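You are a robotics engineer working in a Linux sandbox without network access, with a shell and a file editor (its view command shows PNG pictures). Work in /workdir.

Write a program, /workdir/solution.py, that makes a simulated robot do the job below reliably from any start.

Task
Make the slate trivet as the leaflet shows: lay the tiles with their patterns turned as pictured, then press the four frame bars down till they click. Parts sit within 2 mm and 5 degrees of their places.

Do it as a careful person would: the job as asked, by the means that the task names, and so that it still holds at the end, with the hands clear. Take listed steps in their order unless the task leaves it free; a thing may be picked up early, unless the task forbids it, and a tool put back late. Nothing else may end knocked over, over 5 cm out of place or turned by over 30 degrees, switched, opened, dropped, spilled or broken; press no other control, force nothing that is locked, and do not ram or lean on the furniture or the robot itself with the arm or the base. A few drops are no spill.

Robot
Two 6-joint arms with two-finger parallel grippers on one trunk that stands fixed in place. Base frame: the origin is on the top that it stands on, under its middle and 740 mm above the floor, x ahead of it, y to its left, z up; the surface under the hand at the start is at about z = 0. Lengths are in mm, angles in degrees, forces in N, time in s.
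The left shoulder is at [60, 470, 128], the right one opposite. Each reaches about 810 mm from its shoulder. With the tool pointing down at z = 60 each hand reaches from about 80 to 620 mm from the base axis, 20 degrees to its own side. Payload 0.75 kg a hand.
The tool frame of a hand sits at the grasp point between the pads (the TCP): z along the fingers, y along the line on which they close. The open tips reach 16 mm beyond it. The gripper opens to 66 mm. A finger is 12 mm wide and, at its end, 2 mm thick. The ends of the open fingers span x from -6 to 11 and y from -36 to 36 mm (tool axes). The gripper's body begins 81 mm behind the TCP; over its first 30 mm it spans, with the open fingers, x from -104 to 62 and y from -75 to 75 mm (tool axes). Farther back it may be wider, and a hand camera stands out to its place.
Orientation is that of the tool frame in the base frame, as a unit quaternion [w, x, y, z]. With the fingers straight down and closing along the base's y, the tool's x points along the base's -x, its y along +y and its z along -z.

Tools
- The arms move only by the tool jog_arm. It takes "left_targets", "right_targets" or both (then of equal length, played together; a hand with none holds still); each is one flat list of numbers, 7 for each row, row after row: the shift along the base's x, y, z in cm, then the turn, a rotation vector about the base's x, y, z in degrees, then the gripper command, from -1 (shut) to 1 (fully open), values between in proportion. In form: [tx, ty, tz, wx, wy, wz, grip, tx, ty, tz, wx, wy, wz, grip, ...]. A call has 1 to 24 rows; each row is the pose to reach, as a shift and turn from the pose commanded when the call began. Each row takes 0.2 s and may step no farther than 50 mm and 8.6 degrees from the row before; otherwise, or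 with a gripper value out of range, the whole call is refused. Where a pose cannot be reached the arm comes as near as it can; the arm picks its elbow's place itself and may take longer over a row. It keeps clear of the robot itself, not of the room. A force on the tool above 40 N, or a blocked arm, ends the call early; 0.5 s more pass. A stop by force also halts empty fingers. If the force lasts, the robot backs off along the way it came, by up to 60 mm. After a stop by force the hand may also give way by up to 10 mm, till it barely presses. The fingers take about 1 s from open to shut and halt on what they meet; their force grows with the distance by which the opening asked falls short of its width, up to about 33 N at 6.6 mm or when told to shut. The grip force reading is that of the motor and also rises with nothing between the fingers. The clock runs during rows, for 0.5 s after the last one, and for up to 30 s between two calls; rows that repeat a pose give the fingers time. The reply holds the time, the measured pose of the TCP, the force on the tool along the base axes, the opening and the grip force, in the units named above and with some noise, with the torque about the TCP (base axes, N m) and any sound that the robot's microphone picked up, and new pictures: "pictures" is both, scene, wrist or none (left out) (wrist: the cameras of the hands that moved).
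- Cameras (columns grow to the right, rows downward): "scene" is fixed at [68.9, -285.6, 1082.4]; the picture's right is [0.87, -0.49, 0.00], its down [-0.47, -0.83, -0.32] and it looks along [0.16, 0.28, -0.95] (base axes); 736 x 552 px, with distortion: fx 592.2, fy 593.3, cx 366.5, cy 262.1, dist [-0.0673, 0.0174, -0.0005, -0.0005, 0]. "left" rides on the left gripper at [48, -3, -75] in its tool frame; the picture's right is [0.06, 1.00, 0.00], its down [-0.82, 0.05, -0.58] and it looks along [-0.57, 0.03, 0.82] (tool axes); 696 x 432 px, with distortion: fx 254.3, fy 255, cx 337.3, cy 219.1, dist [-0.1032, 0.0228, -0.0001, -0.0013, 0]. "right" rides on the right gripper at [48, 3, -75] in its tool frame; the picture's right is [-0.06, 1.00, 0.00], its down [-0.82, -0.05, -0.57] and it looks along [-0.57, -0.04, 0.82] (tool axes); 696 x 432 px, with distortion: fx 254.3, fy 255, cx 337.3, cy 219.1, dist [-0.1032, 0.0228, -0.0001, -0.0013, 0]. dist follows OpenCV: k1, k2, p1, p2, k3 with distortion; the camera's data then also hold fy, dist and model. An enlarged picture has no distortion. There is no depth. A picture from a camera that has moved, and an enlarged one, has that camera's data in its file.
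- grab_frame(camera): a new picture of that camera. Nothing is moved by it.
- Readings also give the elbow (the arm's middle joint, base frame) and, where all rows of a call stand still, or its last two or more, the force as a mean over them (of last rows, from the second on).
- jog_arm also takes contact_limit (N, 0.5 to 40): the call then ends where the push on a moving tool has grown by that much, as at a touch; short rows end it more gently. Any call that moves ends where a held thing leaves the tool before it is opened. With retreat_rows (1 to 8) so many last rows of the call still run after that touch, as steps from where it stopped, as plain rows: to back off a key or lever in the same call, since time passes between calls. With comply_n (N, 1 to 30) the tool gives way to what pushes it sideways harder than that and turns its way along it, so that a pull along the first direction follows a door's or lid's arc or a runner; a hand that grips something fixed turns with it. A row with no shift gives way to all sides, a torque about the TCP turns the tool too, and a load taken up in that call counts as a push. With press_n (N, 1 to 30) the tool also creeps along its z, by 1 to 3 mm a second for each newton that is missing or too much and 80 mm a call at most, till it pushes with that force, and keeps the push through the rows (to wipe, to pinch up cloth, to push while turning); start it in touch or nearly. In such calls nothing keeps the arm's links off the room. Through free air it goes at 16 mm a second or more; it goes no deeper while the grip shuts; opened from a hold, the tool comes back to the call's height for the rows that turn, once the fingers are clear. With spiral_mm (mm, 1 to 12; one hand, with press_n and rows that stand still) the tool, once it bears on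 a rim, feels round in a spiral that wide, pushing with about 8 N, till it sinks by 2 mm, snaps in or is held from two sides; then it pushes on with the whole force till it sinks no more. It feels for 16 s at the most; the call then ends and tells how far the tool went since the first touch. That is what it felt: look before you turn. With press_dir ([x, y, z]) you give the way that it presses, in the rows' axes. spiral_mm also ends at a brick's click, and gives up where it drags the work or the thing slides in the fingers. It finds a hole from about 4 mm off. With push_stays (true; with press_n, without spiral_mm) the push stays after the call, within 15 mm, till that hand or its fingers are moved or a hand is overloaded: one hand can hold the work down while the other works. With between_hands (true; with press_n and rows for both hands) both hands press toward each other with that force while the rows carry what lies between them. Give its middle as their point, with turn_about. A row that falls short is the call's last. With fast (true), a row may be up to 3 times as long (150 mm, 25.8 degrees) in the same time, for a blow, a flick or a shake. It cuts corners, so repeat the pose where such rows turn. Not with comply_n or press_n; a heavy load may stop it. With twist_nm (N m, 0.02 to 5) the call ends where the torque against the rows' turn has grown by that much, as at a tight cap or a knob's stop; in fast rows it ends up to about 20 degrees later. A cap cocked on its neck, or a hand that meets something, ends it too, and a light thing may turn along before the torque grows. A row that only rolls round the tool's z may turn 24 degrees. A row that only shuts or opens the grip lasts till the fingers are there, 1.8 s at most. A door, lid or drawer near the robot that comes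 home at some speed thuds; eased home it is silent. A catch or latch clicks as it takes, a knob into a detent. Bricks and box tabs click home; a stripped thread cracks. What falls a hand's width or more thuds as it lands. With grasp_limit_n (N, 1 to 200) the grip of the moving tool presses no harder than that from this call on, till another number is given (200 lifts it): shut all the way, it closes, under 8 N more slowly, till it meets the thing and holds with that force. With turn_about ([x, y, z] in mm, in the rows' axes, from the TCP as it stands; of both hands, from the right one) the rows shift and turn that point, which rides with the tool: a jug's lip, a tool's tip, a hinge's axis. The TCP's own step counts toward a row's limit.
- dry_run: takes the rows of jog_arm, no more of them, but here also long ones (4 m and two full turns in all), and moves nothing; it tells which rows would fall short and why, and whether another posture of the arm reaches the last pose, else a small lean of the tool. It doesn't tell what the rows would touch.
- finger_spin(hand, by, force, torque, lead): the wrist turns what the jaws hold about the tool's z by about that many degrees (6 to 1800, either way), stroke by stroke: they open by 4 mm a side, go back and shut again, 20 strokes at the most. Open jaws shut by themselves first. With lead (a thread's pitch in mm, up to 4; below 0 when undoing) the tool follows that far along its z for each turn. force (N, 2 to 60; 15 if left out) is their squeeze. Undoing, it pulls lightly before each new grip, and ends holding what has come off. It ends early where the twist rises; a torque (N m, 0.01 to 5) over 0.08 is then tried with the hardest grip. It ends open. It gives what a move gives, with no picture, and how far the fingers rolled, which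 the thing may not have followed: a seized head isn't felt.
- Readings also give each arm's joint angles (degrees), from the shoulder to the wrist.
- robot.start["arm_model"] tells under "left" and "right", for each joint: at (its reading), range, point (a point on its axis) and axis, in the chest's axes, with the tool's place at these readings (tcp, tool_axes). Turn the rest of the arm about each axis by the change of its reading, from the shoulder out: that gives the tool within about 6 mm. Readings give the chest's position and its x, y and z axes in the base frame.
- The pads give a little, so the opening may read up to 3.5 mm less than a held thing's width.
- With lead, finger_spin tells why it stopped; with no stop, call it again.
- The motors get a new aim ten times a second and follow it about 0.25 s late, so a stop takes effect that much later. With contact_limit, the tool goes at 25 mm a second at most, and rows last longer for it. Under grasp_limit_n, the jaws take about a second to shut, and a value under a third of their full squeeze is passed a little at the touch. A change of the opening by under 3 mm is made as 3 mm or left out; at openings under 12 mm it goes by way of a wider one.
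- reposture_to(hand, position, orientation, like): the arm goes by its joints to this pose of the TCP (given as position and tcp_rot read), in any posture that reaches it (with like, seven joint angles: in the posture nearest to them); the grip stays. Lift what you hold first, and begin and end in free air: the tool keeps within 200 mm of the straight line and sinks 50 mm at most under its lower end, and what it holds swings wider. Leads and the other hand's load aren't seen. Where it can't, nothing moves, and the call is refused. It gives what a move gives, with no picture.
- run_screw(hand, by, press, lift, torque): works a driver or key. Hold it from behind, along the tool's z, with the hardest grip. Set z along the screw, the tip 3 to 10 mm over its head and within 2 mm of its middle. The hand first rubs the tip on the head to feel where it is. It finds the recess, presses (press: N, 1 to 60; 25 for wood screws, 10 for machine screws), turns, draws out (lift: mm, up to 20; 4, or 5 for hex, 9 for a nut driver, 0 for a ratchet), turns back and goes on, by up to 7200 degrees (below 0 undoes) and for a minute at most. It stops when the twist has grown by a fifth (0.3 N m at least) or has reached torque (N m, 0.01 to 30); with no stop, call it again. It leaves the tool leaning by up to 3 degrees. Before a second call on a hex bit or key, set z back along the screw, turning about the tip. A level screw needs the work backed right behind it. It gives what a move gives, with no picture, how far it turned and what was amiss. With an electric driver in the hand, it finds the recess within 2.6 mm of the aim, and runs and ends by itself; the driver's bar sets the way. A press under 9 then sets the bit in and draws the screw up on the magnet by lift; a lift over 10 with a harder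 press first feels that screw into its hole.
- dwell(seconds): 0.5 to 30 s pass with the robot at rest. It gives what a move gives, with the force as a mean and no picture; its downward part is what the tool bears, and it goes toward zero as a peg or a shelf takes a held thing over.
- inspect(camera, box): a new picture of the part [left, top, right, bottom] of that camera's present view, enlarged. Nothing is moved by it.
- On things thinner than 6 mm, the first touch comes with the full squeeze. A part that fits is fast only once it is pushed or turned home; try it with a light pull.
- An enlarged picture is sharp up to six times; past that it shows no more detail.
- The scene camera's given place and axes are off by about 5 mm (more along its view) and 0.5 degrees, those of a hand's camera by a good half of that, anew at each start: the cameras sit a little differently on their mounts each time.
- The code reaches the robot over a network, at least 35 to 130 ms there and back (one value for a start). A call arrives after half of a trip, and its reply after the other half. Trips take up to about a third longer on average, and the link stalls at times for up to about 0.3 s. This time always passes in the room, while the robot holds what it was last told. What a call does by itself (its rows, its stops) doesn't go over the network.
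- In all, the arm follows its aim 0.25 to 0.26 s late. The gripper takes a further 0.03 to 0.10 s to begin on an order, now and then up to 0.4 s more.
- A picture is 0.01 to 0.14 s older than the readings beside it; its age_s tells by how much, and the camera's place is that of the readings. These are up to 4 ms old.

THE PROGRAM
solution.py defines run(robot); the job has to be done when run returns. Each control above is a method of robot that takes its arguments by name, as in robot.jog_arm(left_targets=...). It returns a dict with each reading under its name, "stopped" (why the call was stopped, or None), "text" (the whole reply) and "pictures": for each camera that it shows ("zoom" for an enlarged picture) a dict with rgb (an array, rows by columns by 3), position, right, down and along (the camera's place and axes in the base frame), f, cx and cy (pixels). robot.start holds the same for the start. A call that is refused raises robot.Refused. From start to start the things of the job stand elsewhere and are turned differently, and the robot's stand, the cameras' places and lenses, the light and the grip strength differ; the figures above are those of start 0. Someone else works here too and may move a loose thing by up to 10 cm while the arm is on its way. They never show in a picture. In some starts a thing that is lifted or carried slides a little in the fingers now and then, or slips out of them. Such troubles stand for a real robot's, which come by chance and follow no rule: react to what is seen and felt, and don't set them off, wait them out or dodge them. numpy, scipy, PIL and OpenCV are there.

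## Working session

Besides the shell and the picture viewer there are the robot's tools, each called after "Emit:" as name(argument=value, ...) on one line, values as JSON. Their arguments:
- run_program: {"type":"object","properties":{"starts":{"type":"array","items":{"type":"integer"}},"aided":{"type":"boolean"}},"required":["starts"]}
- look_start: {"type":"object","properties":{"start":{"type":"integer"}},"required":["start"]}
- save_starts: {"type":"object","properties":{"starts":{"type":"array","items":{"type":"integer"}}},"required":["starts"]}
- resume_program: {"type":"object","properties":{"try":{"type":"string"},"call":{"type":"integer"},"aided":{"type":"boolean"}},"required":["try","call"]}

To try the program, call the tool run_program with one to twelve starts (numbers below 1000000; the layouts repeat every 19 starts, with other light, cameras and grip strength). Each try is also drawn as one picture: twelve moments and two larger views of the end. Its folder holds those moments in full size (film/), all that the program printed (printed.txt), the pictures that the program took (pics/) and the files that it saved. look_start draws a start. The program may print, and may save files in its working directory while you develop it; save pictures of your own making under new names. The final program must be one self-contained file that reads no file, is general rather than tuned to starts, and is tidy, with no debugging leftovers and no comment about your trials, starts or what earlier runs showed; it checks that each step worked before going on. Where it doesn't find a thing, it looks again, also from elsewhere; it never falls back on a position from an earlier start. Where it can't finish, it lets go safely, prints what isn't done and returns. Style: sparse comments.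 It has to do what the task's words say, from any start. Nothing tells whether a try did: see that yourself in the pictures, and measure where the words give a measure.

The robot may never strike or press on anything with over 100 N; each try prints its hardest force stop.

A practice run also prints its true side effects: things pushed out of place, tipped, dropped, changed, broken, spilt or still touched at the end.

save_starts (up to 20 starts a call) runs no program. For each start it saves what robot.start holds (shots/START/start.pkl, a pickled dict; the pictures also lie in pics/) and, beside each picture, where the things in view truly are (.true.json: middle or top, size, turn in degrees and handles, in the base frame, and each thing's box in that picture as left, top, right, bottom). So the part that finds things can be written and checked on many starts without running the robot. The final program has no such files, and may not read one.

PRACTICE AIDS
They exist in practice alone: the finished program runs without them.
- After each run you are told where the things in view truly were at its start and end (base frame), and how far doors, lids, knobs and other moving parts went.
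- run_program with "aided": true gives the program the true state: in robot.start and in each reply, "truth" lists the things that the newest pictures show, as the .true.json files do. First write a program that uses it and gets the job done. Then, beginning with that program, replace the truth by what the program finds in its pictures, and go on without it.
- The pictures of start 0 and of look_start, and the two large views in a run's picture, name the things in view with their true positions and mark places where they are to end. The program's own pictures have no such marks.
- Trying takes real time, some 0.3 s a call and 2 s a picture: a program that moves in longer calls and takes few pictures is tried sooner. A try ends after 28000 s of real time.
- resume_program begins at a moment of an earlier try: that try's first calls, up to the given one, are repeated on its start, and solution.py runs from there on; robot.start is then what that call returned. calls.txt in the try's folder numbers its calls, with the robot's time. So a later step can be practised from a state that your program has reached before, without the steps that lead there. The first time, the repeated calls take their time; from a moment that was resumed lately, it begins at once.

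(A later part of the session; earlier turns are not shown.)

```bash
cd /workdir/dev; cat p4.py p5.py
```

```text
# ---------------------------------------------------------------- the arms

class Trouble(Exception):
    """A step did not work out as it should."""


JOINTS = [0, 1, 3, 4, 5, 6]
PLAY = np.array([0.12, 0.6, 0.35, 0.15, 0.2, 0.15])
STIFFNESS = np.array([1.0, 3.5, 2.5, 1.5, 2.5, 1.0])  # N m per degree
TIP = shifted(3.5, 0, 16) @ pose((0, 180, 0))
OPEN = 66.0
# Spread of an arm's unknowns: joint zeros, sag, hand mount, and the robot's pose in the world.
ARM_DOUBT = np.r_[[2.5] * 6, 0.3, 0.3, [0.4] * 3, [1.0] * 3, 0.05, 0.05, 2.0, 30, 30, 1.0]


class Arm:
    """One arm, moved in the world frame through a model that its camera keeps calibrated."""

    def __init__(self, robot, side):
        self.robot, self.side = robot, side
        self.sign = 1 if side == "left" else -1
        model = robot.start["arm_model"][side]
        chest = np.array(robot.start["chest position"])
        self.zero = np.array(model["at"], float)[JOINTS]
        self.limits = np.array(model["range"], float)[JOINTS]
        self.pivots = np.array(model["point"])[JOINTS] + chest
        self.axes = unit(np.array(model["axis"])[JOINTS])
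        self.tool = frame(model["tool_axes"], model["tcp"] + chest)
        self.stand, self.errors, self.sightings = np.eye(4), np.zeros(len(ARM_DOUBT)), []
        self.clicks, self.strains = 0, {}
        self.read(robot.start)
        self.aim, self.slack, self.bias, self.grip = self.q, np.zeros(6), np.zeros(6), OPEN
        self.mount = inv(self.chain(self.q)[0]) @ View(robot.start["pictures"][side]).given
        self.eye = inv(TIP) @ self.mount

    def chain(self, q):
        """The tool's pose and each joint's pivot and axis, in the robot's frame."""
        T, pivots, axes = np.eye(4), [], []
        for pivot, axis, angle in zip(self.pivots, self.axes, q - self.zero):
            pivots.append(apply(T, pivot))
            axes.append(T[:3, :3] @ axis)
            link = pose(axis * angle)
            link[:3, 3] = pivot - link[:3, :3] @ pivot
            T = T @ link
        return T @ self.tool, np.array(pivots), np.array(axes)

    def jacobian(self, q):
        T, pivots, axes = self.chain(q)
        return T, np.vstack([axes.T, np.radians(np.cross(axes, T[:3, 3] - pivots)).T])

    def placed(self, errors=None):
        """The robot's frame in the world."""
        errors = self.errors if errors is None else errors
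        return pose(errors[14:17], errors[17:]) @ self.stand

    def hand(self, q=None, errors=None):
        q = self.q if q is None else q
        errors = self.errors if errors is None else errors
        upper, fore = np.sin(np.radians(q[1] + 11)), np.cos(np.radians(q[1] + q[2] - 90))
        true = q + errors[:6] + np.r_[0, errors[6] * (upper + fore), errors[7] * fore, 0, 0, 0]
        return self.placed(errors) @ self.chain(true)[0] @ TIP @ pose(errors[8:11], errors[11:14])

    def joints_for(self, tool, q):
        """The joint readings, near q, at which the robot reports this tool pose."""
        for _ in range(4):
            T, J = self.jacobian(q)
            J = J / np.repeat([0.06, 0.04], 3)[:, None]
            miss = np.r_[gap(T, tool)] / np.repeat([0.06, 0.04], 3)
            q = q + np.linalg.solve(J.T @ J + 10 * np.eye(6), J.T @ miss)
        return q

    def read(self, reply):
        w, *xyz = reply[self.side + "_tcp_rot"]
        tool = frame(Rotation.from_quat([*xyz, w]).as_matrix().T, reply[self.side + "_position"])
        self.q = self.joints_for(tool, np.array(reply[self.side + "_joint angles"], float)[JOINTS])
        self.opening = reply[self.side + "_grip_width"]
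        self.force = np.array(reply[self.side + "_force"])
        self.clicks += any(sound in str(reply.get("heard")) for sound in ("snap", "click"))

    def solve(self, T, q=None):
        """Joints that put the hand at T, or None if it is out of reach."""
        robot = self.placed()
        if q is None:
            out = apply(inv(robot), apply(T, 200 * Z)) - self.pivots[1]
            bearing = -self.sign * np.degrees(np.arctan2(out[1], out[0]))
            q = np.array([bearing, 20, 80, 0, 80, wrap(bearing + self.sign * heading(T))])
        for _ in range(25):
            turn, shift = gap(self.hand(q), T)
            if length(turn) < 0.01 and length(shift) < 0.03:
                inside = (q > self.limits[:, 0] + 6) & (q < self.limits[:, 1] - 6)
                return q if inside.all() and q[2] > 30 else None
            J = self.jacobian(q + self.errors[:6])[1]
            tip = robot[:3, :3].T @ (shift + np.cross(np.radians(turn), T[:3, :3] @ TIP[:3, 3]))
            step = np.linalg.solve(J.T @ J + 1e-3 * np.eye(6), J.T @ np.r_[turn @ robot[:3, :3], tip])
            q = q + step * min(1, 20 / abs(step).max())
        return None

    def line(self, start, end, step=25.0):
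        """Joints along the straight way between two postures."""
        a, b = self.hand(start)[:3, 3], self.hand(end)[:3, 3]
        count = int(max(length(b - a) / step, abs(end - start).max() / 6)) + 1
        way = []
        for t in np.arange(1, count) / count:
            q = start + t * (end - start)
            T = self.hand(q)
            T[:3, 3] = a + t * (b - a)
            straight = self.solve(T, q)
            way.append(q if straight is None else straight)
        return way + [end]

    def send(self, aims):
        """Commands these joints, a row or more each."""
        rows, last = [], self.aim
        for aim in aims:
            turn, shift = gap(self.chain(last)[0], self.chain(aim)[0])
            count = int(max(length(turn) / 8, length(shift) / 45)) + 1
            rows += list(np.linspace(last, aim, count + 1)[1:])
            last = aim
        for first in range(0, len(rows), 20):
            start, targets = self.chain(self.aim)[0], []
            for aim in rows[first:first + 20]:
                turn, shift = gap(start, self.chain(aim)[0])
                targets += [*(shift / 10), *turn, self.grip / 33 - 1]
            reply = self.robot.jog_arm(**{self.side + "_targets": [float(v) for v in targets]})
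            self.aim = aim
            self.read(reply)
            if reply["stopped"]:
                self.aim, self.slack, self.bias = self.q, np.zeros(6), np.zeros(6)
                raise Trouble(f"the {self.side} arm was stopped: {reply['stopped']}")

    def follow(self, way, touching=False):
        """Runs through these joints, leading each by its friction. In free air it ends unloaded."""
        last, aims = self.aim - self.bias - self.slack if touching else self.q, []
        if not touching:
            self.bias = self.aim - self.q - self.slack
        for q in way:
            self.slack = np.clip(self.slack + 4 * (q - last), -PLAY, PLAY)
            aims.append(q + self.bias + self.slack)
            last = q
        aims += [aims[-1]] * 2
        if not touching:
            aims.append(aims[-1] - self.slack)
            self.slack = np.zeros(6)
        self.send(aims)
        if not touching:
            self.bias = self.aim - self.q

    def goal(self, T):
        q = self.solve(T, self.q)
        q = self.solve(T) if q is None else q
        if q is None:
            raise Trouble("a pose is out of reach")
        return q

    def go(self, T, within=3.0, rounds=4, step=20.0):
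        """Moves the hand straight to T and corrects until it is within so many mm (or mm per axis)."""
        goal = self.goal(T)
        for _ in range(rounds):
            self.follow(self.line(self.q, goal, step))
            turn, shift = gap(self.hand(), T)
            if (abs(shift) < within).all() and length(turn) < 0.7 * np.max(within):
                break

    def push(self, T, force=(0, 0, 0), steps=3):
        """Aims at T against what the hand touches, and so far past it that the soft joints give this force."""
        goal, last = self.goal(T), self.aim - self.bias - self.slack
        _, pivots, axes = self.chain(goal)
        into = inv(self.placed())
        torques = np.cross(axes, apply(into, T[:3, 3]) - pivots) @ into[:3, :3] @ force / 1000
        self.follow(np.linspace(last, goal + torques / STIFFNESS, steps + 1)[1:], touching=True)

    def relax(self):
        self.slack = np.zeros(6)
        self.send(np.linspace(self.aim, self.q + self.bias, 3)[1:])

    def set_grip(self, opening):
        self.grip = float(np.clip(opening, 0, OPEN))
        self.send([self.aim] * 3)

    def look(self, box=None):
        """A picture from the hand's camera; its `pose` is the camera's place in the world."""
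        if box is None:
            picture = self.robot.grab_frame(camera=self.side)["pictures"][self.side]
        else:
            picture = self.robot.inspect(camera=self.side, box=[int(v) for v in box])["pictures"]["zoom"]
        view = View(picture)
        self.q = view.q = self.joints_for(view.given @ inv(self.mount), self.q)
        view.pose = self.hand() @ self.eye
        for finger in finger_shapes(self.opening):
            view.cover(apply(inv(self.eye), finger), 0.012 * view.focal[0])
        return view

    def find_fingers(self):
        """Measures where the camera really sits from the open fingertips."""
        view = self.look((200, 110, 480, 284))
        view.clear[:] = 1
        found = fit(view, inv(self.mount) @ TIP, lambda eye: finger_edges(self.opening),
                    [0.3, 0.3, 0.3, 3.5, 3.5, 3.5], tries=600)
        say("fingers", self.side, found.support, inv(found.T)[:3, 3])  # DEV
        if found.support > 0.85:
            self.eye = inv(found.T)
        return found.support > 0.85

    def learn(self, view, base):
        """Refines the arm's model from a fit of the base in one of its pictures."""
        self.sightings = self.sightings[:4] + self.sightings[4:][-9:]
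        noise = np.hypot(base.spread / 2, np.repeat([0.12, 0.35], 3))
        self.sightings.append((view.q, inv(base.T) @ inv(self.eye), noise))

        def misses(errors):
            return np.concatenate([np.r_[gap(self.hand(q, errors), seen)] / noise
                                   for q, seen, noise in self.sightings])

        for _ in range(3 if len(self.sightings) < 5 else 1):
            miss = misses(self.errors)
            J = np.stack([misses(self.errors + d) - miss for d in np.diag(ARM_DOUBT * 1e-3)], 1) / 1e-3
            weight = 1 / (1 + (miss / 3) ** 2) if len(self.sightings) > 4 else np.ones(len(miss))
            self.errors = self.errors - ARM_DOUBT * np.linalg.solve(
                (J.T * weight) @ J + np.eye(J.shape[1]), (J.T * weight) @ miss + self.errors / ARM_DOUBT)
        view.pose, self.strains = self.hand(view.q) @ self.eye, {}


# ---------------------------------------------------------------- finding things

def spot_base(view):
    """The wooden base amid the green mat, in the frame of the view's pose; None if unseen."""
    xs, ys = np.arange(0, 660, 3.0), np.arange(-450, 450, 3.0)
    rgb, seen = view.flat(xs, ys, -TABLE_TOP)
    green = (rgb[..., 1] - rgb[..., 0]) / (rgb[..., 1] + rgb[..., 0] + 20)
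    green = (np.clip((green - 0.02) / 0.07, -1, 1) * seen).astype(np.float32)
    grid = np.stack([*np.meshgrid(*[np.arange(-60, 61) * 3.0] * 2, indexing="ij"), np.zeros((121, 121))], -1)
    best, place = 0.6, None
    for yaw in range(-12, 13, 3):
        beyond = (abs(apply(pose(-Z * yaw), grid)[..., :2]) - BASE / 2).max(-1)
        ring, rim = (beyond > 0) & (beyond < 20), (beyond < 0) & (beyond > -20)
        score = cv2.filter2D(green, -1, (ring / ring.sum() - rim / rim.sum()).astype(np.float32))
        i, j = np.unravel_index(score.argmax(), score.shape)
        if score[i, j] > best:
            best, place = score[i, j], pose(Z * yaw, (xs[i], ys[j], -TABLE_TOP))
    return place


class Part:
    """A tile or a bar. A sun's half disc lies at its +x, a corner's cream at its +x +y."""

    def __init__(self, kind, T, score=0.0):
        self.kind, self.T, self.score, self.size = kind, T, score, SIZES[kind]
        self.place = None

    def box(self):
        return self.T, self.size


def tones(rgb):
    """Redness, yellowness and lightness."""
    log = np.log(rgb + 8)
    return np.stack([log[..., 0] - log[..., 1], log[..., 1] - log[..., 2], log.mean(-1)], -1)


def read_pattern(view, T):
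    """The kind of the tile at T, and T turned to match its pattern; None if it is no tile."""
    x, y = (a.ravel() for a in np.meshgrid(*[np.linspace(-20, 20, 17)] * 2))
    best, result = 1.0, None
    for quarter in range(4):
        turned = T @ pose(Z * 90 * quarter)
        uv = view.pixels(apply(inv(view.pose) @ turned, np.stack([x, y, 0 * x + TILE[2] / 2], 1)))
        tone, seen = tones(view.colours(uv)), view.shows(uv)
        disc = np.hypot(x - 23, y)
        for kind, one, other, channel, least in (("corner", x + y > 4, x + y < -4, 2, 0.25),
                                                 ("sun", disc < 12, disc > 21, 0, 0.16)):
            one, other = tone[one & seen], tone[other & seen]
            if len(one) < 8 or len(other) < 8:
                continue
            contrast = (np.percentile(one[:, channel], 15) - np.percentile(other[:, channel], 85)) / least
            if contrast > best and abs(np.median(other[:, 0]) - 0.02) < 0.17:
                best, result = contrast, (kind, turned)
    if result or seen.sum() < 60:
        return result
    low, high = np.percentile(tone[seen], (8, 92), axis=0)
    if low[0] > 0.26:
        return "rust", T
    if low[0] > -0.16 and high[0] < 0.13 and high[1] < 0.07 and high[2] - low[2] < 0.5 and low[2] > 3.9:
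        return "gray", T
    return None


def measure(view, kind, T, doubt, others=(), tries=150):
    """Fits a part near the world pose T; the result is a world pose too."""
    into = inv(view.pose)
    found = fit(view, into @ T, lambda eye: part_edges(kind, eye), doubt,
                boxes=[(into @ other.T, other.size) for other in others], tries=tries)
    found.T = view.pose @ found.T
    return found


def resting_poses(kind, xy, yaw):
    """The ways in which a part seen at xy may lie: flat, on its side, or over the mat's edge."""
    size, flat = SIZES[kind], pose(Z * yaw, (*xy, 0))
    outside = np.r_[xy - np.clip(xy, MAT[0] + 14, MAT[1] - 14), 0]
    floors = [0.0 if (abs(xy) < BASE / 2 + 10).all() else MAT_TOP] * int(length(outside) < 26)
    floors += [TABLE_TOP] * int(length(outside) > 16)
    poses = [shifted(z=z + size[2] / 2) @ flat for z in floors]
    if kind in HOLES:
        poses += [shifted(z=z + size[1] / 2) @ flat @ pose(X * 90) for z in floors]
    if 0 < length(outside) < (85 if kind in HOLES else 50):
        hinge = unit(np.cross(Z, outside))
        turns = [hinge * 14, hinge * 26]
        if kind in HOLES:
            along, across = flat[:3, 0], flat[:3, 1]
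            turns = [across * np.sign(across @ hinge) * a + along * np.sign(along @ hinge) * b
                     for a, b in ((7, 0), (4, 14), (2, 30))]
        poses += [about((*xy, MAT_TOP + 2), turn) @ shifted(z=MAT_TOP + 2) @ flat for turn in turns]
    return poses


def identify(view, kinds, xy, yaw, others=(), spread=4.0):
    """The part of one of these kinds that the view shows at about xy, or None."""
    best = None
    for kind in kinds:
        doubt = (8, 3, 2, spread * 1.5, spread, spread) if kind in HOLES else (5, 5, 6, spread, spread, 3)
        for T in resting_poses(kind, np.asarray(xy, float), yaw):
            found = measure(view, kind, T, doubt, others)
            found = measure(view, kind, found.T, np.multiply(doubt, 0.5), others, 40)
            named = (kind, found.T) if kind in HOLES else read_pattern(view, found.T)
            if named and found.support > 0.7 and found.pieces > 14 and TABLE_TOP - 4 < found.T[2, 3] < 35:
                if best is None or found.score > best.score:
                    best = Part(*named, found.score)
    if best and best.kind in PATTERNS:
        best.T = measure(view, best.kind, best.T, (3, 3, 2, 1.5, 1.5, 4), others, 40).T
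    return best


def off_limits(points, robot):
    """Where, on the table, the leaflet and the robot's own feet stand."""
    own = apply(inv(robot), points)[..., :2]
    return ((length(own) < 58) | (length(abs(own) - (60, 470)) < 112) | (own[..., 0] < 20)
            | (abs(own[..., 1]) > 580) | (points[..., 0] > 230)
            | (points[..., 0] > 146) & (abs(points[..., 1]) < 225))


def typical(tone, expected, within):
    near = tone[abs(tone[:, 0] - expected[0]) < within, :2]
    return np.median(near, 0) if len(near) > 300 else np.asarray(expected)


def proposals(views, robot, known=()):
    """Where colours that are neither mat nor wood hint at parts: (kinds, xy, yaw) each."""
    step, level = 1.5, -4.0
    xs, ys = np.arange(-400, 240, step), np.arange(-660, 660, step)
    grid = np.stack([*np.meshgrid(xs, ys, indexing="ij"), np.full((len(xs), len(ys)), level)], -1)
    free = ~off_limits(grid, robot)
    on_mat = ((grid[..., :2] > MAT[0]) & (grid[..., :2] < MAT[1])).all(-1)
    green = (cv2.erode(on_mat.astype(np.uint8), np.ones((17, 17))) > 0) & (abs(grid[..., :2]) > BASE / 2 + 14).any(-1)
    best = np.full(free.shape, 0.55)
    odd, red = np.zeros((2, *free.shape), np.uint8)
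    for view in views:
        rgb, seen = view.flat(xs, ys, level)
        tone = tones(rgb)
        wood = typical(tone[~on_mat & free & seen], (0.19, 0.32), 0.1)
        mat = typical(tone[green & seen], wood - (0.37, 0.14), 0.1)
        redness, yellowness = tone[..., 0] - wood[0], tone[..., 1] - wood[1]
        reddish = (redness > 0) & (redness - 0.5 * yellowness > 0.075) | green & (redness > -0.04)
        pale = (tone[..., 0] > mat[0] + 0.075) & (green | (redness + 0.5 * yellowness < -0.14))
        steep = -unit(grid - view.pose[:3, 3])[..., 2] * (seen & free)
        use = steep > best
        best[use], red[use], odd[use] = steep[use], reddish[use], (reddish | pale)[use]
    for part in known:
        outline = (apply(part.T, CORNERS * (part.size + 3))[:, 1::-1] - (ys[0], xs[0])) / step
        for mask in (odd, red):
            cv2.fillConvexPoly(mask, cv2.convexHull(np.rint(outline).astype(np.int32)), 0)

    def disc(diameter):
        return cv2.getStructuringElement(cv2.MORPH_ELLIPSE, (int(diameter / step) | 1,) * 2)

    def world(column, row):
        return np.array([xs[0] + row * step, ys[0] + column * step])

    odd = cv2.morphologyEx(cv2.morphologyEx(odd, cv2.MORPH_CLOSE, disc(4)), cv2.MORPH_OPEN, disc(8))
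    filled = cv2.filter2D(odd.astype(np.float32), -1, disc(56) / disc(56).sum())
    filled *= cv2.filter2D(odd.astype(np.float32), -1, disc(34) / disc(34).sum()) > 0.85
    smooth = cv2.GaussianBlur(odd.astype(np.float32), (0, 0), 2)
    slope = cv2.Sobel(smooth, -1, 0, 1) + 1j * cv2.Sobel(smooth, -1, 1, 0)
    hints, thin = [], red & odd
    while filled.max() > 0.55 and len(hints) < 30:
        row, column = np.unravel_index(filled.argmax(), filled.shape)
        near = slope[max(row - 22, 0):row + 23, max(column - 22, 0):column + 23]
        hints.append((["rust"], world(column, row), np.degrees(np.angle((near ** 4).sum())) / 4))
        cv2.circle(filled, (int(column), int(row)), int(38 / step), 0, -1)
    thin &= 1 - cv2.dilate(cv2.morphologyEx(odd, cv2.MORPH_OPEN, disc(36)), disc(18))
    thin = cv2.morphologyEx(thin, cv2.MORPH_CLOSE, disc(12))
    for contour in cv2.findContours(thin, cv2.RETR_EXTERNAL, cv2.CHAIN_APPROX_NONE)[0]:
        middle, (a, b), angle = cv2.minAreaRect(contour)
        reach, yaw = max(a, b) * step, 90 - angle if a > b else -angle
        if reach > 90:
            kinds = ["long"] * (reach > 175 or reach < 140) + ["short"] * (reach < 200)
            hints.append((kinds, world(*middle), yaw))
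        elif 24 < reach < 44:  # the half disc of a sun whose cream looks like the table
            hints += [(["rust"], world(*middle) + s * 14.5 * pose(Z * yaw)[:2, 1], yaw) for s in (-1, 1)]
    proposals.dbg = (odd, thin, best)  # DEV
    return hints


def parts_in(views, robot, known=()):
    """All parts, besides the known ones, that these views show."""
    parts = []
    for kinds, xy, yaw in proposals(views, robot, known):
        outline = apply(pose(Z * yaw, (*xy, -4)), np.vstack([CORNERS * s for s in (0.4, 0.8, 1.2)]) * SIZES[kinds[0]])

        def worth(view):
            share = view.shows(view.pixels(apply(inv(view.pose), outline))).mean()
            return share and 4 * share + unit(view.pose[:3, 3] - outline.mean(0))[2]

        for view in sorted(filter(worth, views), key=worth, reverse=True)[:2]:
            part = identify(view, kinds, xy, yaw, known)
            if part and all(length(part.T[:3, 3] - other.T[:3, 3]) > 9 for other in [*parts, *known]):
                parts.append(part)
            if part:
                break
    return parts
```

```bash
cd /workdir/dev; cat p6.py
```

```text
# ---------------------------------------------------------------- planning

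def box_distance(points, T, size):
    beyond = abs(apply(inv(T), points)) - np.asarray(size) / 2
    return length(np.maximum(beyond, 0)) + np.minimum(beyond.max(-1), 0)


def filled(low, high, step):
    axes = [np.linspace(a, b, int((b - a) / step) + 2) for a, b in zip(low, high)]
    return np.array(list(itertools.product(*axes)))


GRIPPER = np.vstack([filled((-60, -75, 97), (108, 75, 130), 26), filled((-80, -25, 78), (-40, 25, 130), 30),
                     filled((-60, -50, 160), (115, 50, 200), 45)])


def hand_points(opening):
    finger = [(x, y, z) for z in (0, 3, 6, 10, 15, 22, 32, 44, 57)
              for x in (-6 - 0.21 * z, 0, 6 + 0.26 * z) for y in (0.05 * z, 2 + 0.415 * z)]
    finger = np.vstack([finger, KNUCKLE]) + Y * opening / 2
    return np.vstack([finger, finger * (1, -1, 1), GRIPPER])


def clearance(points, robot, parts):
    """How far the points stay from the furniture, the robot, the base and these parts."""
    own = apply(inv(robot), points)
    x, y, z = points.T
    mat = shifted(*MAT.mean(0), TABLE_TOP), (*(MAT[1] - MAT[0]), 2 * (MAT_TOP - TABLE_TOP))
    pegs = length(points[:, None, :2] - PEG_FEET[:, :2]).min(1) - PEG_RADIUS
    gaps = [z - TABLE_TOP, box_distance(points, *mat), np.maximum(pegs, z - PEG_TOP),
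            box_distance(points, shifted(z=MAT_TOP), (*(BASE + 16), -2 * MAT_TOP)),
            length(own[:, :2]) - np.where(own[:, 2] < 80, 58, 36),
            length(abs(own[:, :2]) - (60, 470)) - np.where(own[:, 2] < 25, 115, 90),
            np.maximum.reduce([0.87 * (132 + 0.55 * z - x), abs(y) - 226, z - 290])]
    return min(gap.min() for gap in gaps + [box_distance(points, *part.box()) for part in parts])


def resting(part):
    """The part's pose, raised to where it does not sink into the mat or the table."""
    points = apply(part.T, filled(-part.size / 2, part.size / 2, 12))
    on_mat = ((points[:, :2] > MAT[0] + 8) & (points[:, :2] < MAT[1] - 8)).all(1)
    return shifted(z=max(0, (np.where(on_mat, MAT_TOP, TABLE_TOP) - points[:, 2]).max() - 0.5)) @ part.T


class Place:
    """Where a part belongs, and the turns about the vertical with which it looks the same."""

    def __init__(self, kind, x, y, yaw, turns):
        self.kind, self.part = kind, None
        self.T = pose(Z * yaw, (x, y, SIZES[kind][2] / 2))
        self.poses = [self.T @ pose(Z * turn) for turn in range(0, 360, 360 // turns)]

    def nearest(self, T):
        return min(self.poses, key=lambda P: abs(wrap(heading(P) - heading(T))))


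def leaflet():
    """The places, in the order of the leaflet's steps."""
    return ([Place("sun", 0, s * PITCH / 2, -90 * s, 1) for s in (-1, 1)]
            + [Place("rust", a * PITCH, b * PITCH / 2, 0, 4) for a, b in SIGNS]
            + [Place("gray", 0, s * 1.5 * PITCH, 0, 4) for s in (-1, 1)]
            + [Place("corner", a * PITCH, b * 1.5 * PITCH, np.degrees(np.arctan2(-b, -a)) - 45, 1)
               for a, b in SIGNS]
            + [Place("short", 0, s * PEGS["short"][1], 0, 2) for s in (-1, 1)]
            + [Place("long", s * PEGS["long"][0], 0, 90, 2) for s in (-1, 1)])


def on_its_side(part):
    return part.kind in HOLES and abs(part.T[2, 1]) > abs(part.T[2, 2])


def grasps(part):
    """(cost, hand pose in the part's frame, width of the part between the jaws) for each way to hold it."""
    size, upright = part.size, np.eye(4)
    if on_its_side(part):
        size, upright = size[[0, 2, 1]], pose(X * -90 * np.sign(part.T[2, 1]))
    if part.kind in HOLES:
        # A hole right under the camera tells best how the bar lies in the hand.
        best = 38 - HOLES[part.kind]
        offsets = [(0, best), (2, -best), (1, 0)] + [(8, s * (size[0] / 2 - 22)) for s in (-1, 1)]
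        yaws, depth = (0, 180), 6.0
    else:
        offsets, yaws, depth = [(0, 0), (0.6, -6), (0.6, 6)], (0, 90, 180, 270), 5.0
    return [(cost + (pitch / 13) ** 2 + 0.2 * (pitch < 0),
             upright @ pose(Z * yaw) @ pose(Y * pitch, (offset, 0, size[2] / 2 - depth + abs(pitch) / 20)), size[1])
            for yaw in yaws for cost, offset in offsets for pitch in range(-30, 31, 10)]


def strain(arm, T):
    """What it costs to work at T with this arm: little in a bent posture, infinite out of reach."""
    key = tuple(np.round(T[:3] * (300, 300, 300, 1)).ravel())
    if key not in arm.strains:
        q, above = arm.solve(T), arm.solve(shifted(z=32) @ T)
        arm.strains[key] = np.inf if q is None or above is None else (
            (max(0, 56 - above[2]) / 12) ** 2 + (max(0, abs(q[5]) - 150) / 10) ** 2)
    return arm.strains[key]


def route(arm, start, T, points, parts, height):
    """Joints from start up to a height, across and down to T, clear of everything; or None."""
    def raised(P, q=None):
        for z in (height, height - 8, height - 14):
            joints = arm.solve(shifted(z=max(0, z - P[2, 3])) @ P, q)
            if joints is not None:
                return joints
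        return None

    end, first, last = arm.solve(T), raised(arm.hand(start), start), raised(T)
    if end is None or last is None:
        return None
    first = start if first is None else first
    detours = [[]]
    for x, y, z in ((-50, 170, height), (-100, 60, height), (-110, 280, height), (-70, 220, 130)):
        turned = [arm.hand(first), arm.hand(last)]
        for P in turned:
            P[:3, 3] = x, arm.sign * y, z
        detours.append([arm.solve(P) for P in turned])
    for detour in detours:
        if any(q is None for q in detour):
            continue
        stops = [first, *detour, last]
        across = [q for a, b in zip(stops, stops[1:]) for q in arm.line(a, b)]
        if all(clearance(apply(arm.hand(q), points), arm.placed(), parts) > 2 for q in across):
            return arm.line(start, first, 12) + across + arm.line(last, end, 15)
    return None
```

```bash
cd /workdir/dev; cat p7.py | head -420
```

```text
# ---------------------------------------------------------------- the job

AHEAD = (180, 0, 516, 210)
CLOSE = (150, 20, 530, 257)
WIDE = (110, 0, 570, 287)


class Job:
    def __init__(self, robot):
        self.robot = robot
        self.arms = [Arm(robot, side) for side in ("left", "right")]
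        self.places, self.parts = leaflet(), []
        self.active, self.held, self.in_hand = None, None, None
        self.busy, self.failed, self.surveys = None, [], 0

    # ------------------------------------------------------------ getting about

    def others(self, part=None):
        return [other for other in self.parts if other is not part and other is not self.held]

    def outline(self, arm, part=None, in_hand=None):
        points = hand_points(arm.opening)
        if part is not None:
            points = np.vstack([points, apply(in_hand, filled(-part.size / 2, part.size / 2, 14))])
        return points

    def travel(self, arm, T, within=4.0):
        if self.active not in (None, arm):
            self.park(self.active)
        self.active = arm
        points = self.outline(arm, self.held, self.in_hand)
        way = route(arm, arm.q, T, points, self.others(), 36 if self.held else 50)
        if way is None:
            raise Trouble("there is no clear way")
        arm.follow(way)
        if length(gap(arm.hand(), T)[1]) > within:
            arm.go(T, within)

    def park(self, arm):
        self.active = None
        self.travel(arm, arm.placed() @ shifted(270, arm.sign * 430, 220), 25)
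        self.active = None

    # ------------------------------------------------------------ looking

    def sight_base(self, arm, view, doubt=(0.5, 0.5, 0.5, 1.5, 1.5, 1.5), tries=100):
        """Fits the base in a hand's picture and learns from it; gives the base as the arm sees it."""
        boxes = [(inv(view.pose) @ part.T, part.size) for part in self.parts]
        laid = [part for part in self.parts if part.place]
        found = fit(view, inv(view.pose), lambda eye: trivet_edges(laid, eye), doubt,
                    arm.hand(view.q)[:3, 3], boxes, tries)
        say("  base", round(found.support, 2), found.pieces, np.r_[gap(arm.hand(view.q), inv(found.T) @ inv(arm.eye))], found.spread)  # DEV
        if found.support < 0.7 or found.pieces < 11:
            return None
        arm.learn(view, found)
        return view.pose @ found.T

    def calibrate(self, arm):
        arm.sightings = []
        for x, y, z, yaw, pitch in ((-25, 50, 120, 0, 0), (-50, 60, 150, 0, -10), (0, 90, 70, -90, -15),
                                    (-50, 40, 70, -170, 0), (-30, 50, 60, 20, 15), (-30, 80, 70, -130, -20),
                                    (-60, 90, 60, -30, -15), (-70, 70, 80, -60, 0)):
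            T = pose(Z * yaw * arm.sign, (x, y * arm.sign, z)) @ pose(Y * pitch)
            if len(arm.sightings) < 5 and arm.solve(T) is not None:
                self.travel(arm, T, 10)
                doubt = np.repeat((1.5, 5) if arm.sightings else (3.5, 12), 3)
                self.sight_base(arm, arm.look(AHEAD), doubt, 300 if arm.sightings else 900)
        say("errors", arm.errors, arm.placed()[:3, 3])  # DEV
        return len(arm.sightings) >= 3

    def base_guesses(self):
        """Where the base may stand: by the scene camera first, then by the hands' cameras."""
        yield spot_base(View(self.robot.start["pictures"]["scene"]))
        yield spot_base(View(self.robot.grab_frame(camera="scene")["pictures"]["scene"]))
        for arm, x in itertools.product(self.arms, (270, 220)):
            if self.active:
                self.park(self.active)
            arm.go(arm.placed() @ shifted(x, arm.sign * 120, 330), 20)
            self.active, view = arm, arm.look()
            view.pose = view.given
            yield spot_base(view)

    def set_up(self):
        tag("finger")  # DEV
        for arm in self.arms:
            arm.set_grip(OPEN)
            for _ in range(4):
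                if arm.find_fingers():
                    break
                arm.go(shifted(-15, arm.sign * 45, 0) @ arm.hand(), 10)
        tag("calib")  # DEV
        for arm in self.arms:
            arm.go(shifted(270, arm.sign * 430, 220), 25, step=35)
        for base in self.base_guesses():
            if base is not None:
                for arm in self.arms:
                    arm.stand, arm.errors = inv(base), 0 * arm.errors
                if all(self.calibrate(arm) for arm in self.arms):
                    return
        raise Trouble("the base was not found")

    def survey(self):
        """Looks over the whole table for the parts that are not in place yet."""
        tag("survey")  # DEV
        views, yaw = [], (0, 25, -20)[self.surveys % 3]
        self.surveys += 1
        for arm in sorted(self.arms, key=lambda arm: arm is not self.active):
            arm.set_grip(OPEN)
            for x, pitch in ((235, 16), (240, 0), (320, 0), (350, -14)):
                T = arm.placed() @ shifted(x, arm.sign * (240 - yaw), 250) @ pose(Z * yaw * arm.sign) @ pose(Y * pitch)
                self.travel(arm, T, 15)
                views += [arm.look((20, 0, 360, 212)), arm.look((320, 0, 660, 212))]
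        self.parts = [part for part in self.parts if part.place]
        self.parts += parts_in(views, self.arms[0].placed(), self.parts)
        say("survey", sorted(part.kind for part in self.parts))  # DEV

    def look_over(self, arm, xy, height, yaws, box=WIDE):
        """A picture of xy from about above it, with the first of these headings that can be had."""
        for back, pitch, yaw in itertools.product((0, 40, 80), (0, -15), yaws):
            aim = pose(Z * yaw, (*xy, 0)) @ pose(Y * pitch) @ shifted(10 - 0.12 * height - back, 0, height)
            if arm.solve(aim) is None or clearance(apply(aim, hand_points(OPEN)), arm.placed(), []) < 5:
                continue
            try:
                self.travel(arm, aim, 10)
            except Trouble:
                continue
            return arm.look(box)
        raise Trouble("there is no place to look from")

    def find_again(self, arm, part):
        """Looks for a part that is not where it was, near by first."""
        tag("again")  # DEV
        self.parts.remove(part)
        arm.set_grip(OPEN)
        for height, turn in ((170, 0), (230, 180)):
            yaws = [-arm.sign * (turn + more) for more in (0, 45, 90, -45)]
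            view = self.look_over(arm, part.T[:2, 3], height, yaws, (70, 0, 610, 337))
            found = [new for new in parts_in([view], arm.placed(), self.parts) if new.kind == part.kind]
            if found:
                self.parts.append(max(found, key=lambda new: new.score))
                say("found again", part.kind, self.parts[-1].T[:3, 3] - part.T[:3, 3])  # DEV
                return

    def confirm(self, view, part, doubt):
        """Refines a loose part's pose from the view; False if it is not there."""
        found = measure(view, part.kind, part.T, doubt, self.others(part))
        say("  part", part.kind, round(found.support, 2), found.pieces, np.r_[gap(part.T, found.T)], found.spread)  # DEV
        if found.support < 0.7 or found.pieces < 14:
            return False
        if part.kind not in HOLES:
            named = read_pattern(view, found.T)
            if named is None:
                return False
            part.kind, found.T = named
        part.T = found.T
        return True

    # ------------------------------------------------------------ choosing

    def neighbours(self, place, direction):
        """Whether a laid tile adjoins the place on this side."""
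        beside = place.T[:3, 3] + PITCH * direction
        return any(other.part and length(other.T[:3, 3] - beside) < 20 for other in self.places[:12])

    def holds(self, arm, part):
        """The grasps with which the arm can take the part where it lies."""
        found, lying = [], resting(part)
        for cost, grasp, width in grasps(part):
            T = lying @ grasp
            if length(apply(inv(arm.placed()), T[:3, 3]) - arm.pivots[1]) < 720 and strain(arm, T) < np.inf:
                room = min(clearance(apply(shifted(*part.T[:3, 2] * up) @ T, hand_points(width + 11)),
                                     arm.placed(), self.others(part)) for up in (0, 12 * (not on_its_side(part))))
                cost += 6 * sum(length(np.r_[gap(T, tried)]) < 25 for tried in self.failed)
                if room > 1:
                    found.append((cost + 0.5 * strain(arm, T) + max(0, 3.5 - room), grasp, width))
        return found

    def fit_cost(self, arm, place, target, grasp):
        T = target @ grasp
        if lean(T) > 24 or abs(grasp[0, 3]) > 52 or strain(arm, T) == np.inf:
            return np.inf
        if clearance(apply(shifted(z=14) @ T, hand_points(54)), arm.placed(), []) < 2:
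            return np.inf
        cost = strain(arm, T)
        if place.kind not in HOLES:
            jaws = np.round(T[:3, 1])
            cost += (0, 3, 30)[self.neighbours(place, jaws) + self.neighbours(place, -jaws)]
            tips = apply(T, [Y * 26, Y * -26])
            cost += 2 * (length(tips[:, None, :2] - PEG_FEET[:, :2]).min() < 12)
        return cost

    def options(self, part):
        """Ways to bring the part straight to a place: (cost, arm, grasp, width, place, target)."""
        found = []
        for arm in self.arms if not on_its_side(part) else ():
            for (cost, grasp, width), place in itertools.product(self.holds(arm, part), self.places):
                for target in place.poses if place.kind == part.kind and not place.part else ():
                    far = length(target[:3, 3] - part.T[:3, 3]) / 250
                    turn = abs(wrap(heading(target) - heading(part.T))) / 300
                    total = cost + far + turn + self.fit_cost(arm, place, target, grasp)
                    found.append((total + 0.5 * (arm is not self.active), arm, grasp, width, place, target))
        return sorted((option for option in found if option[0] < 40), key=lambda option: option[0])

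    def free_spots(self, part):
        """Poses on the mat where the part can be put down with room round it."""
        for x, y, yaw in itertools.product((-146, -90, -30, 30), range(-300, 301, 40), (0, 90)):
            T = pose(Z * yaw, (x, y, MAT_TOP + part.size[2] / 2))
            points = apply(T, filled(-part.size / 2, part.size / 2, 14))
            if ((points[:, :2] > MAT[0] + 8).all() and (points[:, :2] < MAT[1] - 8).all()
                    and box_distance(points, np.eye(4), (*(BASE + 16), 60)).min() > 15
                    and all(box_distance(points, *other.box()).min() > 20 for other in self.others(part))):
                yield T

    def detours(self, part):
        """Ways to put the part down on the mat, from where it can be brought straight to a place."""
        holds = [(cost, arm, grasp, width) for arm in self.arms for cost, grasp, width in self.holds(arm, part)]
        holds, found, now = sorted(holds, key=lambda hold: hold[0])[:16], [], part.T
        spots = sorted(self.free_spots(part), key=lambda T: length(T[:3, 3] - (-100, 0, 0)) + length(T[:3, 3] - now[:3, 3]))
        for spot in spots[:24:2]:
            part.T = spot
            onward = min((option[0] for option in self.options(part)), default=np.inf)
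            part.T = now
            for (cost, arm, grasp, width), turn in itertools.product(holds, range(0, 360, 180 if part.kind in HOLES else 90)):
                target = spot @ pose(Z * turn)
                if on_its_side(part):
                    target = shifted(z=4) @ target @ pose(X * 44 * np.sign(part.T[2, 1]))
                T = target @ grasp
                if onward < np.inf and strain(arm, T) < np.inf and clearance(
                        apply(T, hand_points(width + 8)), arm.placed(), self.others(part)) > 2:
                    turn = abs(wrap(heading(target) - heading(now))) / 200
                    found.append((6 + onward + cost + turn + strain(arm, T), arm, grasp, width, None, target))
            if len(found) > 40:
                break
        return sorted(found, key=lambda option: option[0])

    def passable(self, part, option, start=None):
        _, arm, grasp, _, _, target = option
        points = self.outline(arm, part, inv(grasp))
        start = arm.solve(resting(part) @ grasp) if start is None else start
        return route(arm, start, shifted(z=28) @ target @ grasp, points, self.others(part), 36) is not None

    def choose(self, parts):
        """The part to take next and the way to do it."""
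        plans = sorted(((option, part) for part in parts for option in self.options(part)[:12]), key=lambda p: p[0][0])
        plan = next((p for p in plans if self.passable(p[1], p[0])), None)
        if plan is None or plan[0][0] > 14:
            plans = [(option, part) for part in parts for option in self.detours(part)[:20]] + [plan] * bool(plan)
            plan = next((p for p in sorted(plans, key=lambda p: p[0][0]) if self.passable(p[1], p[0])), None)
        if plan is None:
            raise Trouble(f"no {parts[0].kind} piece can be reached")
        return plan

    # ------------------------------------------------------------ handling

    def pick(self, arm, part, grasp, width):
        """Takes the part; False if it has to be chosen anew because it is not as it was thought to be."""
        tag("pick")  # DEV
        kind, before = part.kind, part.T
        up = shifted(*(part.T @ grasp)[:3, 2] * 0.3 + Z * 0.7)[:3, 3]
        arm.grip = OPEN
        if kind in HOLES:
            yaws = sorted((heading(part.T) + s * 90 for s in (-1, 1)), key=lambda a: abs(wrap(a + 40 * arm.sign)))
            view = self.look_over(arm, part.T[:2, 3], 105, yaws + [0, -90 * arm.sign], (130, 0, 550, 262))
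            there = identify(view, [kind], part.T[:2, 3], heading(part.T), self.others(part))
            part.T = there.T if there else part.T
        else:
            self.travel(arm, shifted(*up * 45) @ part.T @ grasp)
            there = self.confirm(arm.look(CLOSE), part, (4, 4, 4, 4, 4, 3))
        if there:
            turn, shift = gap(before, part.T)
            if part.kind != kind or length(turn) > 12 or length(shift) > 15:
                return False
            arm.grip = width + 11
            self.travel(arm, shifted(*up * 18) @ part.T @ grasp, 2.5)
            there = self.confirm(arm.look(CLOSE), part, (1, 0.4, 1, 1, 1, 0.6) if kind in HOLES else (1.5,) * 6)
        if not there:
            self.find_again(arm, part)
            return False
        T = part.T @ grasp
        self.failed.append(T)
        arm.go(shifted(*up * 1.0) @ T, (2, 2, 1.5), step=6)
        if abs(gap(arm.hand(), T)[1] @ up) > 0.9:
            arm.go(T, (2, 2, 0.9))
        say("  grasp", np.r_[gap(T, arm.hand())], arm.force)  # DEV
        if length(gap(arm.hand(), T)[1]) > 4.5:
            raise Trouble("the fingers did not get down beside the part")
        arm.set_grip(width - 10)
        say("  width", arm.opening, np.r_[gap(T, arm.hand())], arm.force)  # DEV
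        if not width - 5 < arm.opening < width + 1.5:
            raise Trouble("the part was not gripped")
        self.failed.pop()
        self.held, self.in_hand = part, inv(arm.hand()) @ part.T
        turn, shift = gap(inv(grasp), self.in_hand)
        self.in_hand = about(inv(grasp)[:3, 3], turn * Y, shift * (1, 0, 1)) @ inv(grasp)
        return True

    def check_hold(self, arm, view, loose=1.0):
        """Measures how the held part sits between the fingers."""
        part, hand = self.held, arm.hand(view.q)
        into = inv(view.pose) @ hand
        doubt = np.array([0.4, 4 * loose, 0.4, 3 * loose, 0.4, 1.5 * loose])
        grip = self.in_hand[:3, 0] @ Y
        if abs(grip) > 0.7:
            doubt = doubt[[1, 0, 2, 4, 3, 5]]
        found = fit(view, into @ self.in_hand, lambda eye: part_edges(part.kind, eye), doubt, inv(self.in_hand)[:3, 3])
        say("  hold", round(found.support, 2), found.pieces, np.r_[gap(self.in_hand, inv(into) @ found.T)], found.spread, arm.opening)  # DEV
        if found.support < 0.6 or arm.opening < arm.grip + 3:
            if loose < 3 and arm.opening > arm.grip + 3:
                return self.check_hold(arm, view, 3.0)
            raise Trouble("the part is not in the hand as it should be")
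        self.in_hand = inv(into) @ found.T
        part.T = hand @ self.in_hand

    def aim_held(self, arm, box):
        """Measures the held part and the base in one picture; gives the base as the arm sees it."""
        view = arm.look(box)
        self.check_hold(arm, view)
        base = self.sight_base(arm, view)
        return np.eye(4) if base is None else base

    def let_go(self, arm, extra, aside=(0, 0, 0)):
        """Opens the fingers a little and lifts them clear."""
        part, T = self.held, arm.hand()
        part.T = T @ self.in_hand
        width = abs(self.in_hand[1, :3]) @ part.size
        self.held, arm.grip = None, width + extra
        arm.follow([arm.goal(shifted(*aside) @ T)] * 3)
        arm.go(shifted(*(aside + 14 * T[:3, 2])) @ T, 6, step=5)

    def put_down(self, arm, target):
        tag("down")  # DEV
        self.travel(arm, shifted(z=28) @ target @ inv(self.in_hand))
        if not on_its_side(self.held):
            self.check_hold(arm, arm.look(CLOSE))
        part = self.held
        arm.go(shifted(z=4) @ target @ inv(self.in_hand), 2, step=8)
        arm.push(shifted(z=-2) @ target @ inv(self.in_hand))
        arm.relax()
        self.let_go(arm, 8)
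        part.T = pose(Z * heading(part.T), (*part.T[:2, 3], MAT_TOP + part.size[2] / 2))

    def lay_tile(self, arm, place, target):
        """Sets the tile's leading corner into the pocket and slides it home against the ribs."""
        tag("lay")  # DEV
        part, inward = self.held, np.zeros(3)
        for axis in (X, Y):
            walls = int(self.neighbours(place, axis)) - int(self.neighbours(place, -axis))
            free = not (self.neighbours(place, axis) and self.neighbours(place, -axis))
            inward += axis * free * (walls or -np.sign(target[:3, 3] @ axis) or 1)
        tilted = about(target[:3, 3] - Z * 5, 2.5 * np.cross(Z, inward)) @ target

        def hand_at(ahead, height):
            return base @ shifted(*(inward * ahead + Z * height)) @ tilted @ inv(self.in_hand)

        def off():
            return gap(base @ target, arm.hand() @ self.in_hand)[1]

        def report(name):  # DEV
            say("  " + name, np.r_[gap(base @ target, arm.hand() @ self.in_hand)], arm.force)  # DEV

        base = np.eye(4)
        self.travel(arm, hand_at(-2.5, 30))
        base = self.aim_held(arm, CLOSE)
        arm.go(hand_at(-2.5, 14), 2, step=8)
        base = self.aim_held(arm, CLOSE)
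        arm.go(hand_at(-2.2, 8), (1.2, 1.2, 2), step=4)
        say("  inward", inward); report("above")  # DEV
        for depth in (-1, -4, -7):
            arm.push(hand_at(-2.2, depth), steps=5)
            report("down")  # DEV
            if off()[2] < 3.8:
                break
        arm.push(hand_at(2, depth - 1))
        report("slid")  # DEV
        outward = unit(target[:3, 3] - apply(arm.placed(), arm.pivots[1]))
        for short, axis in itertools.product((0.3, 1.0), sorted((X, Y), key=lambda axis: abs(axis @ outward))):
            way = axis * (inward @ axis)
            for force in (2, 4, 6):
                if off() @ way > -short:
                    break
                aim = off() * (X + Y - axis) + way + Z * (depth - 1)
                arm.push(base @ shifted(*aim) @ tilted @ inv(self.in_hand), force * way)
                report(f"slid {way[:2]} {force}")  # DEV
        arm.relax()
        report("relaxed")  # DEV
        jaws = arm.hand()[:3, 1]
        self.let_go(arm, 5, -1.5 * jaws * (jaws @ inward))
        part.T = target

    def base_view(self, arm, view):
        """The view, placed by the base itself where that shows."""
        base = self.sight_base(arm, view)
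        if base is not None:
            view.pose = inv(base) @ view.pose
        return view

    def pose_over(self, arm, spot, yaws):
        """The easiest pose with the fingertips at this spot on the trivet."""
        poses = [(pose(Z * yaw, spot) @ pose(Y * pitch), (pitch / 13) ** 2 + abs(wrap(yaw - heading(arm.hand()))) / 90)
                 for yaw in yaws for pitch in (0, -10, 10, -20, 20)]
        for T, _ in sorted(poses, key=lambda p: p[1] + strain(arm, p[0])):
            if strain(arm, T) < np.inf and clearance(apply(shifted(z=14) @ T, hand_points(OPEN)), arm.placed(), []) > 2:
                return T
        raise Trouble("a place on the base is out of reach")

    def seated(self, arm, part, place):
        """Measures a tile on the base from two sides, and tells whether it lies flat in its pocket."""
        tag("check")  # DEV
        arm.grip, top = OPEN, CORNERS[1::2] * TILE
        yaws, normal, right = heading(arm.hand()) + np.arange(0, 360, 90), 0, 0
        for _ in range(2):
            T = self.pose_over(arm, apply(part.T, Z * 10), yaws)
            self.travel(arm, shifted(z=30) @ T, 8)
            view = self.base_view(arm, arm.look(CLOSE))
            if not self.confirm(view, part, (2.5, 2.5, 2, 2, 2, 1.5)):
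                raise Trouble("the laid tile is not to be seen")
            rays = unit(apply(part.T, top) - view.pose[:3, 3])
            across = np.eye(3) - rays[:, :, None] * rays[:, None]
```

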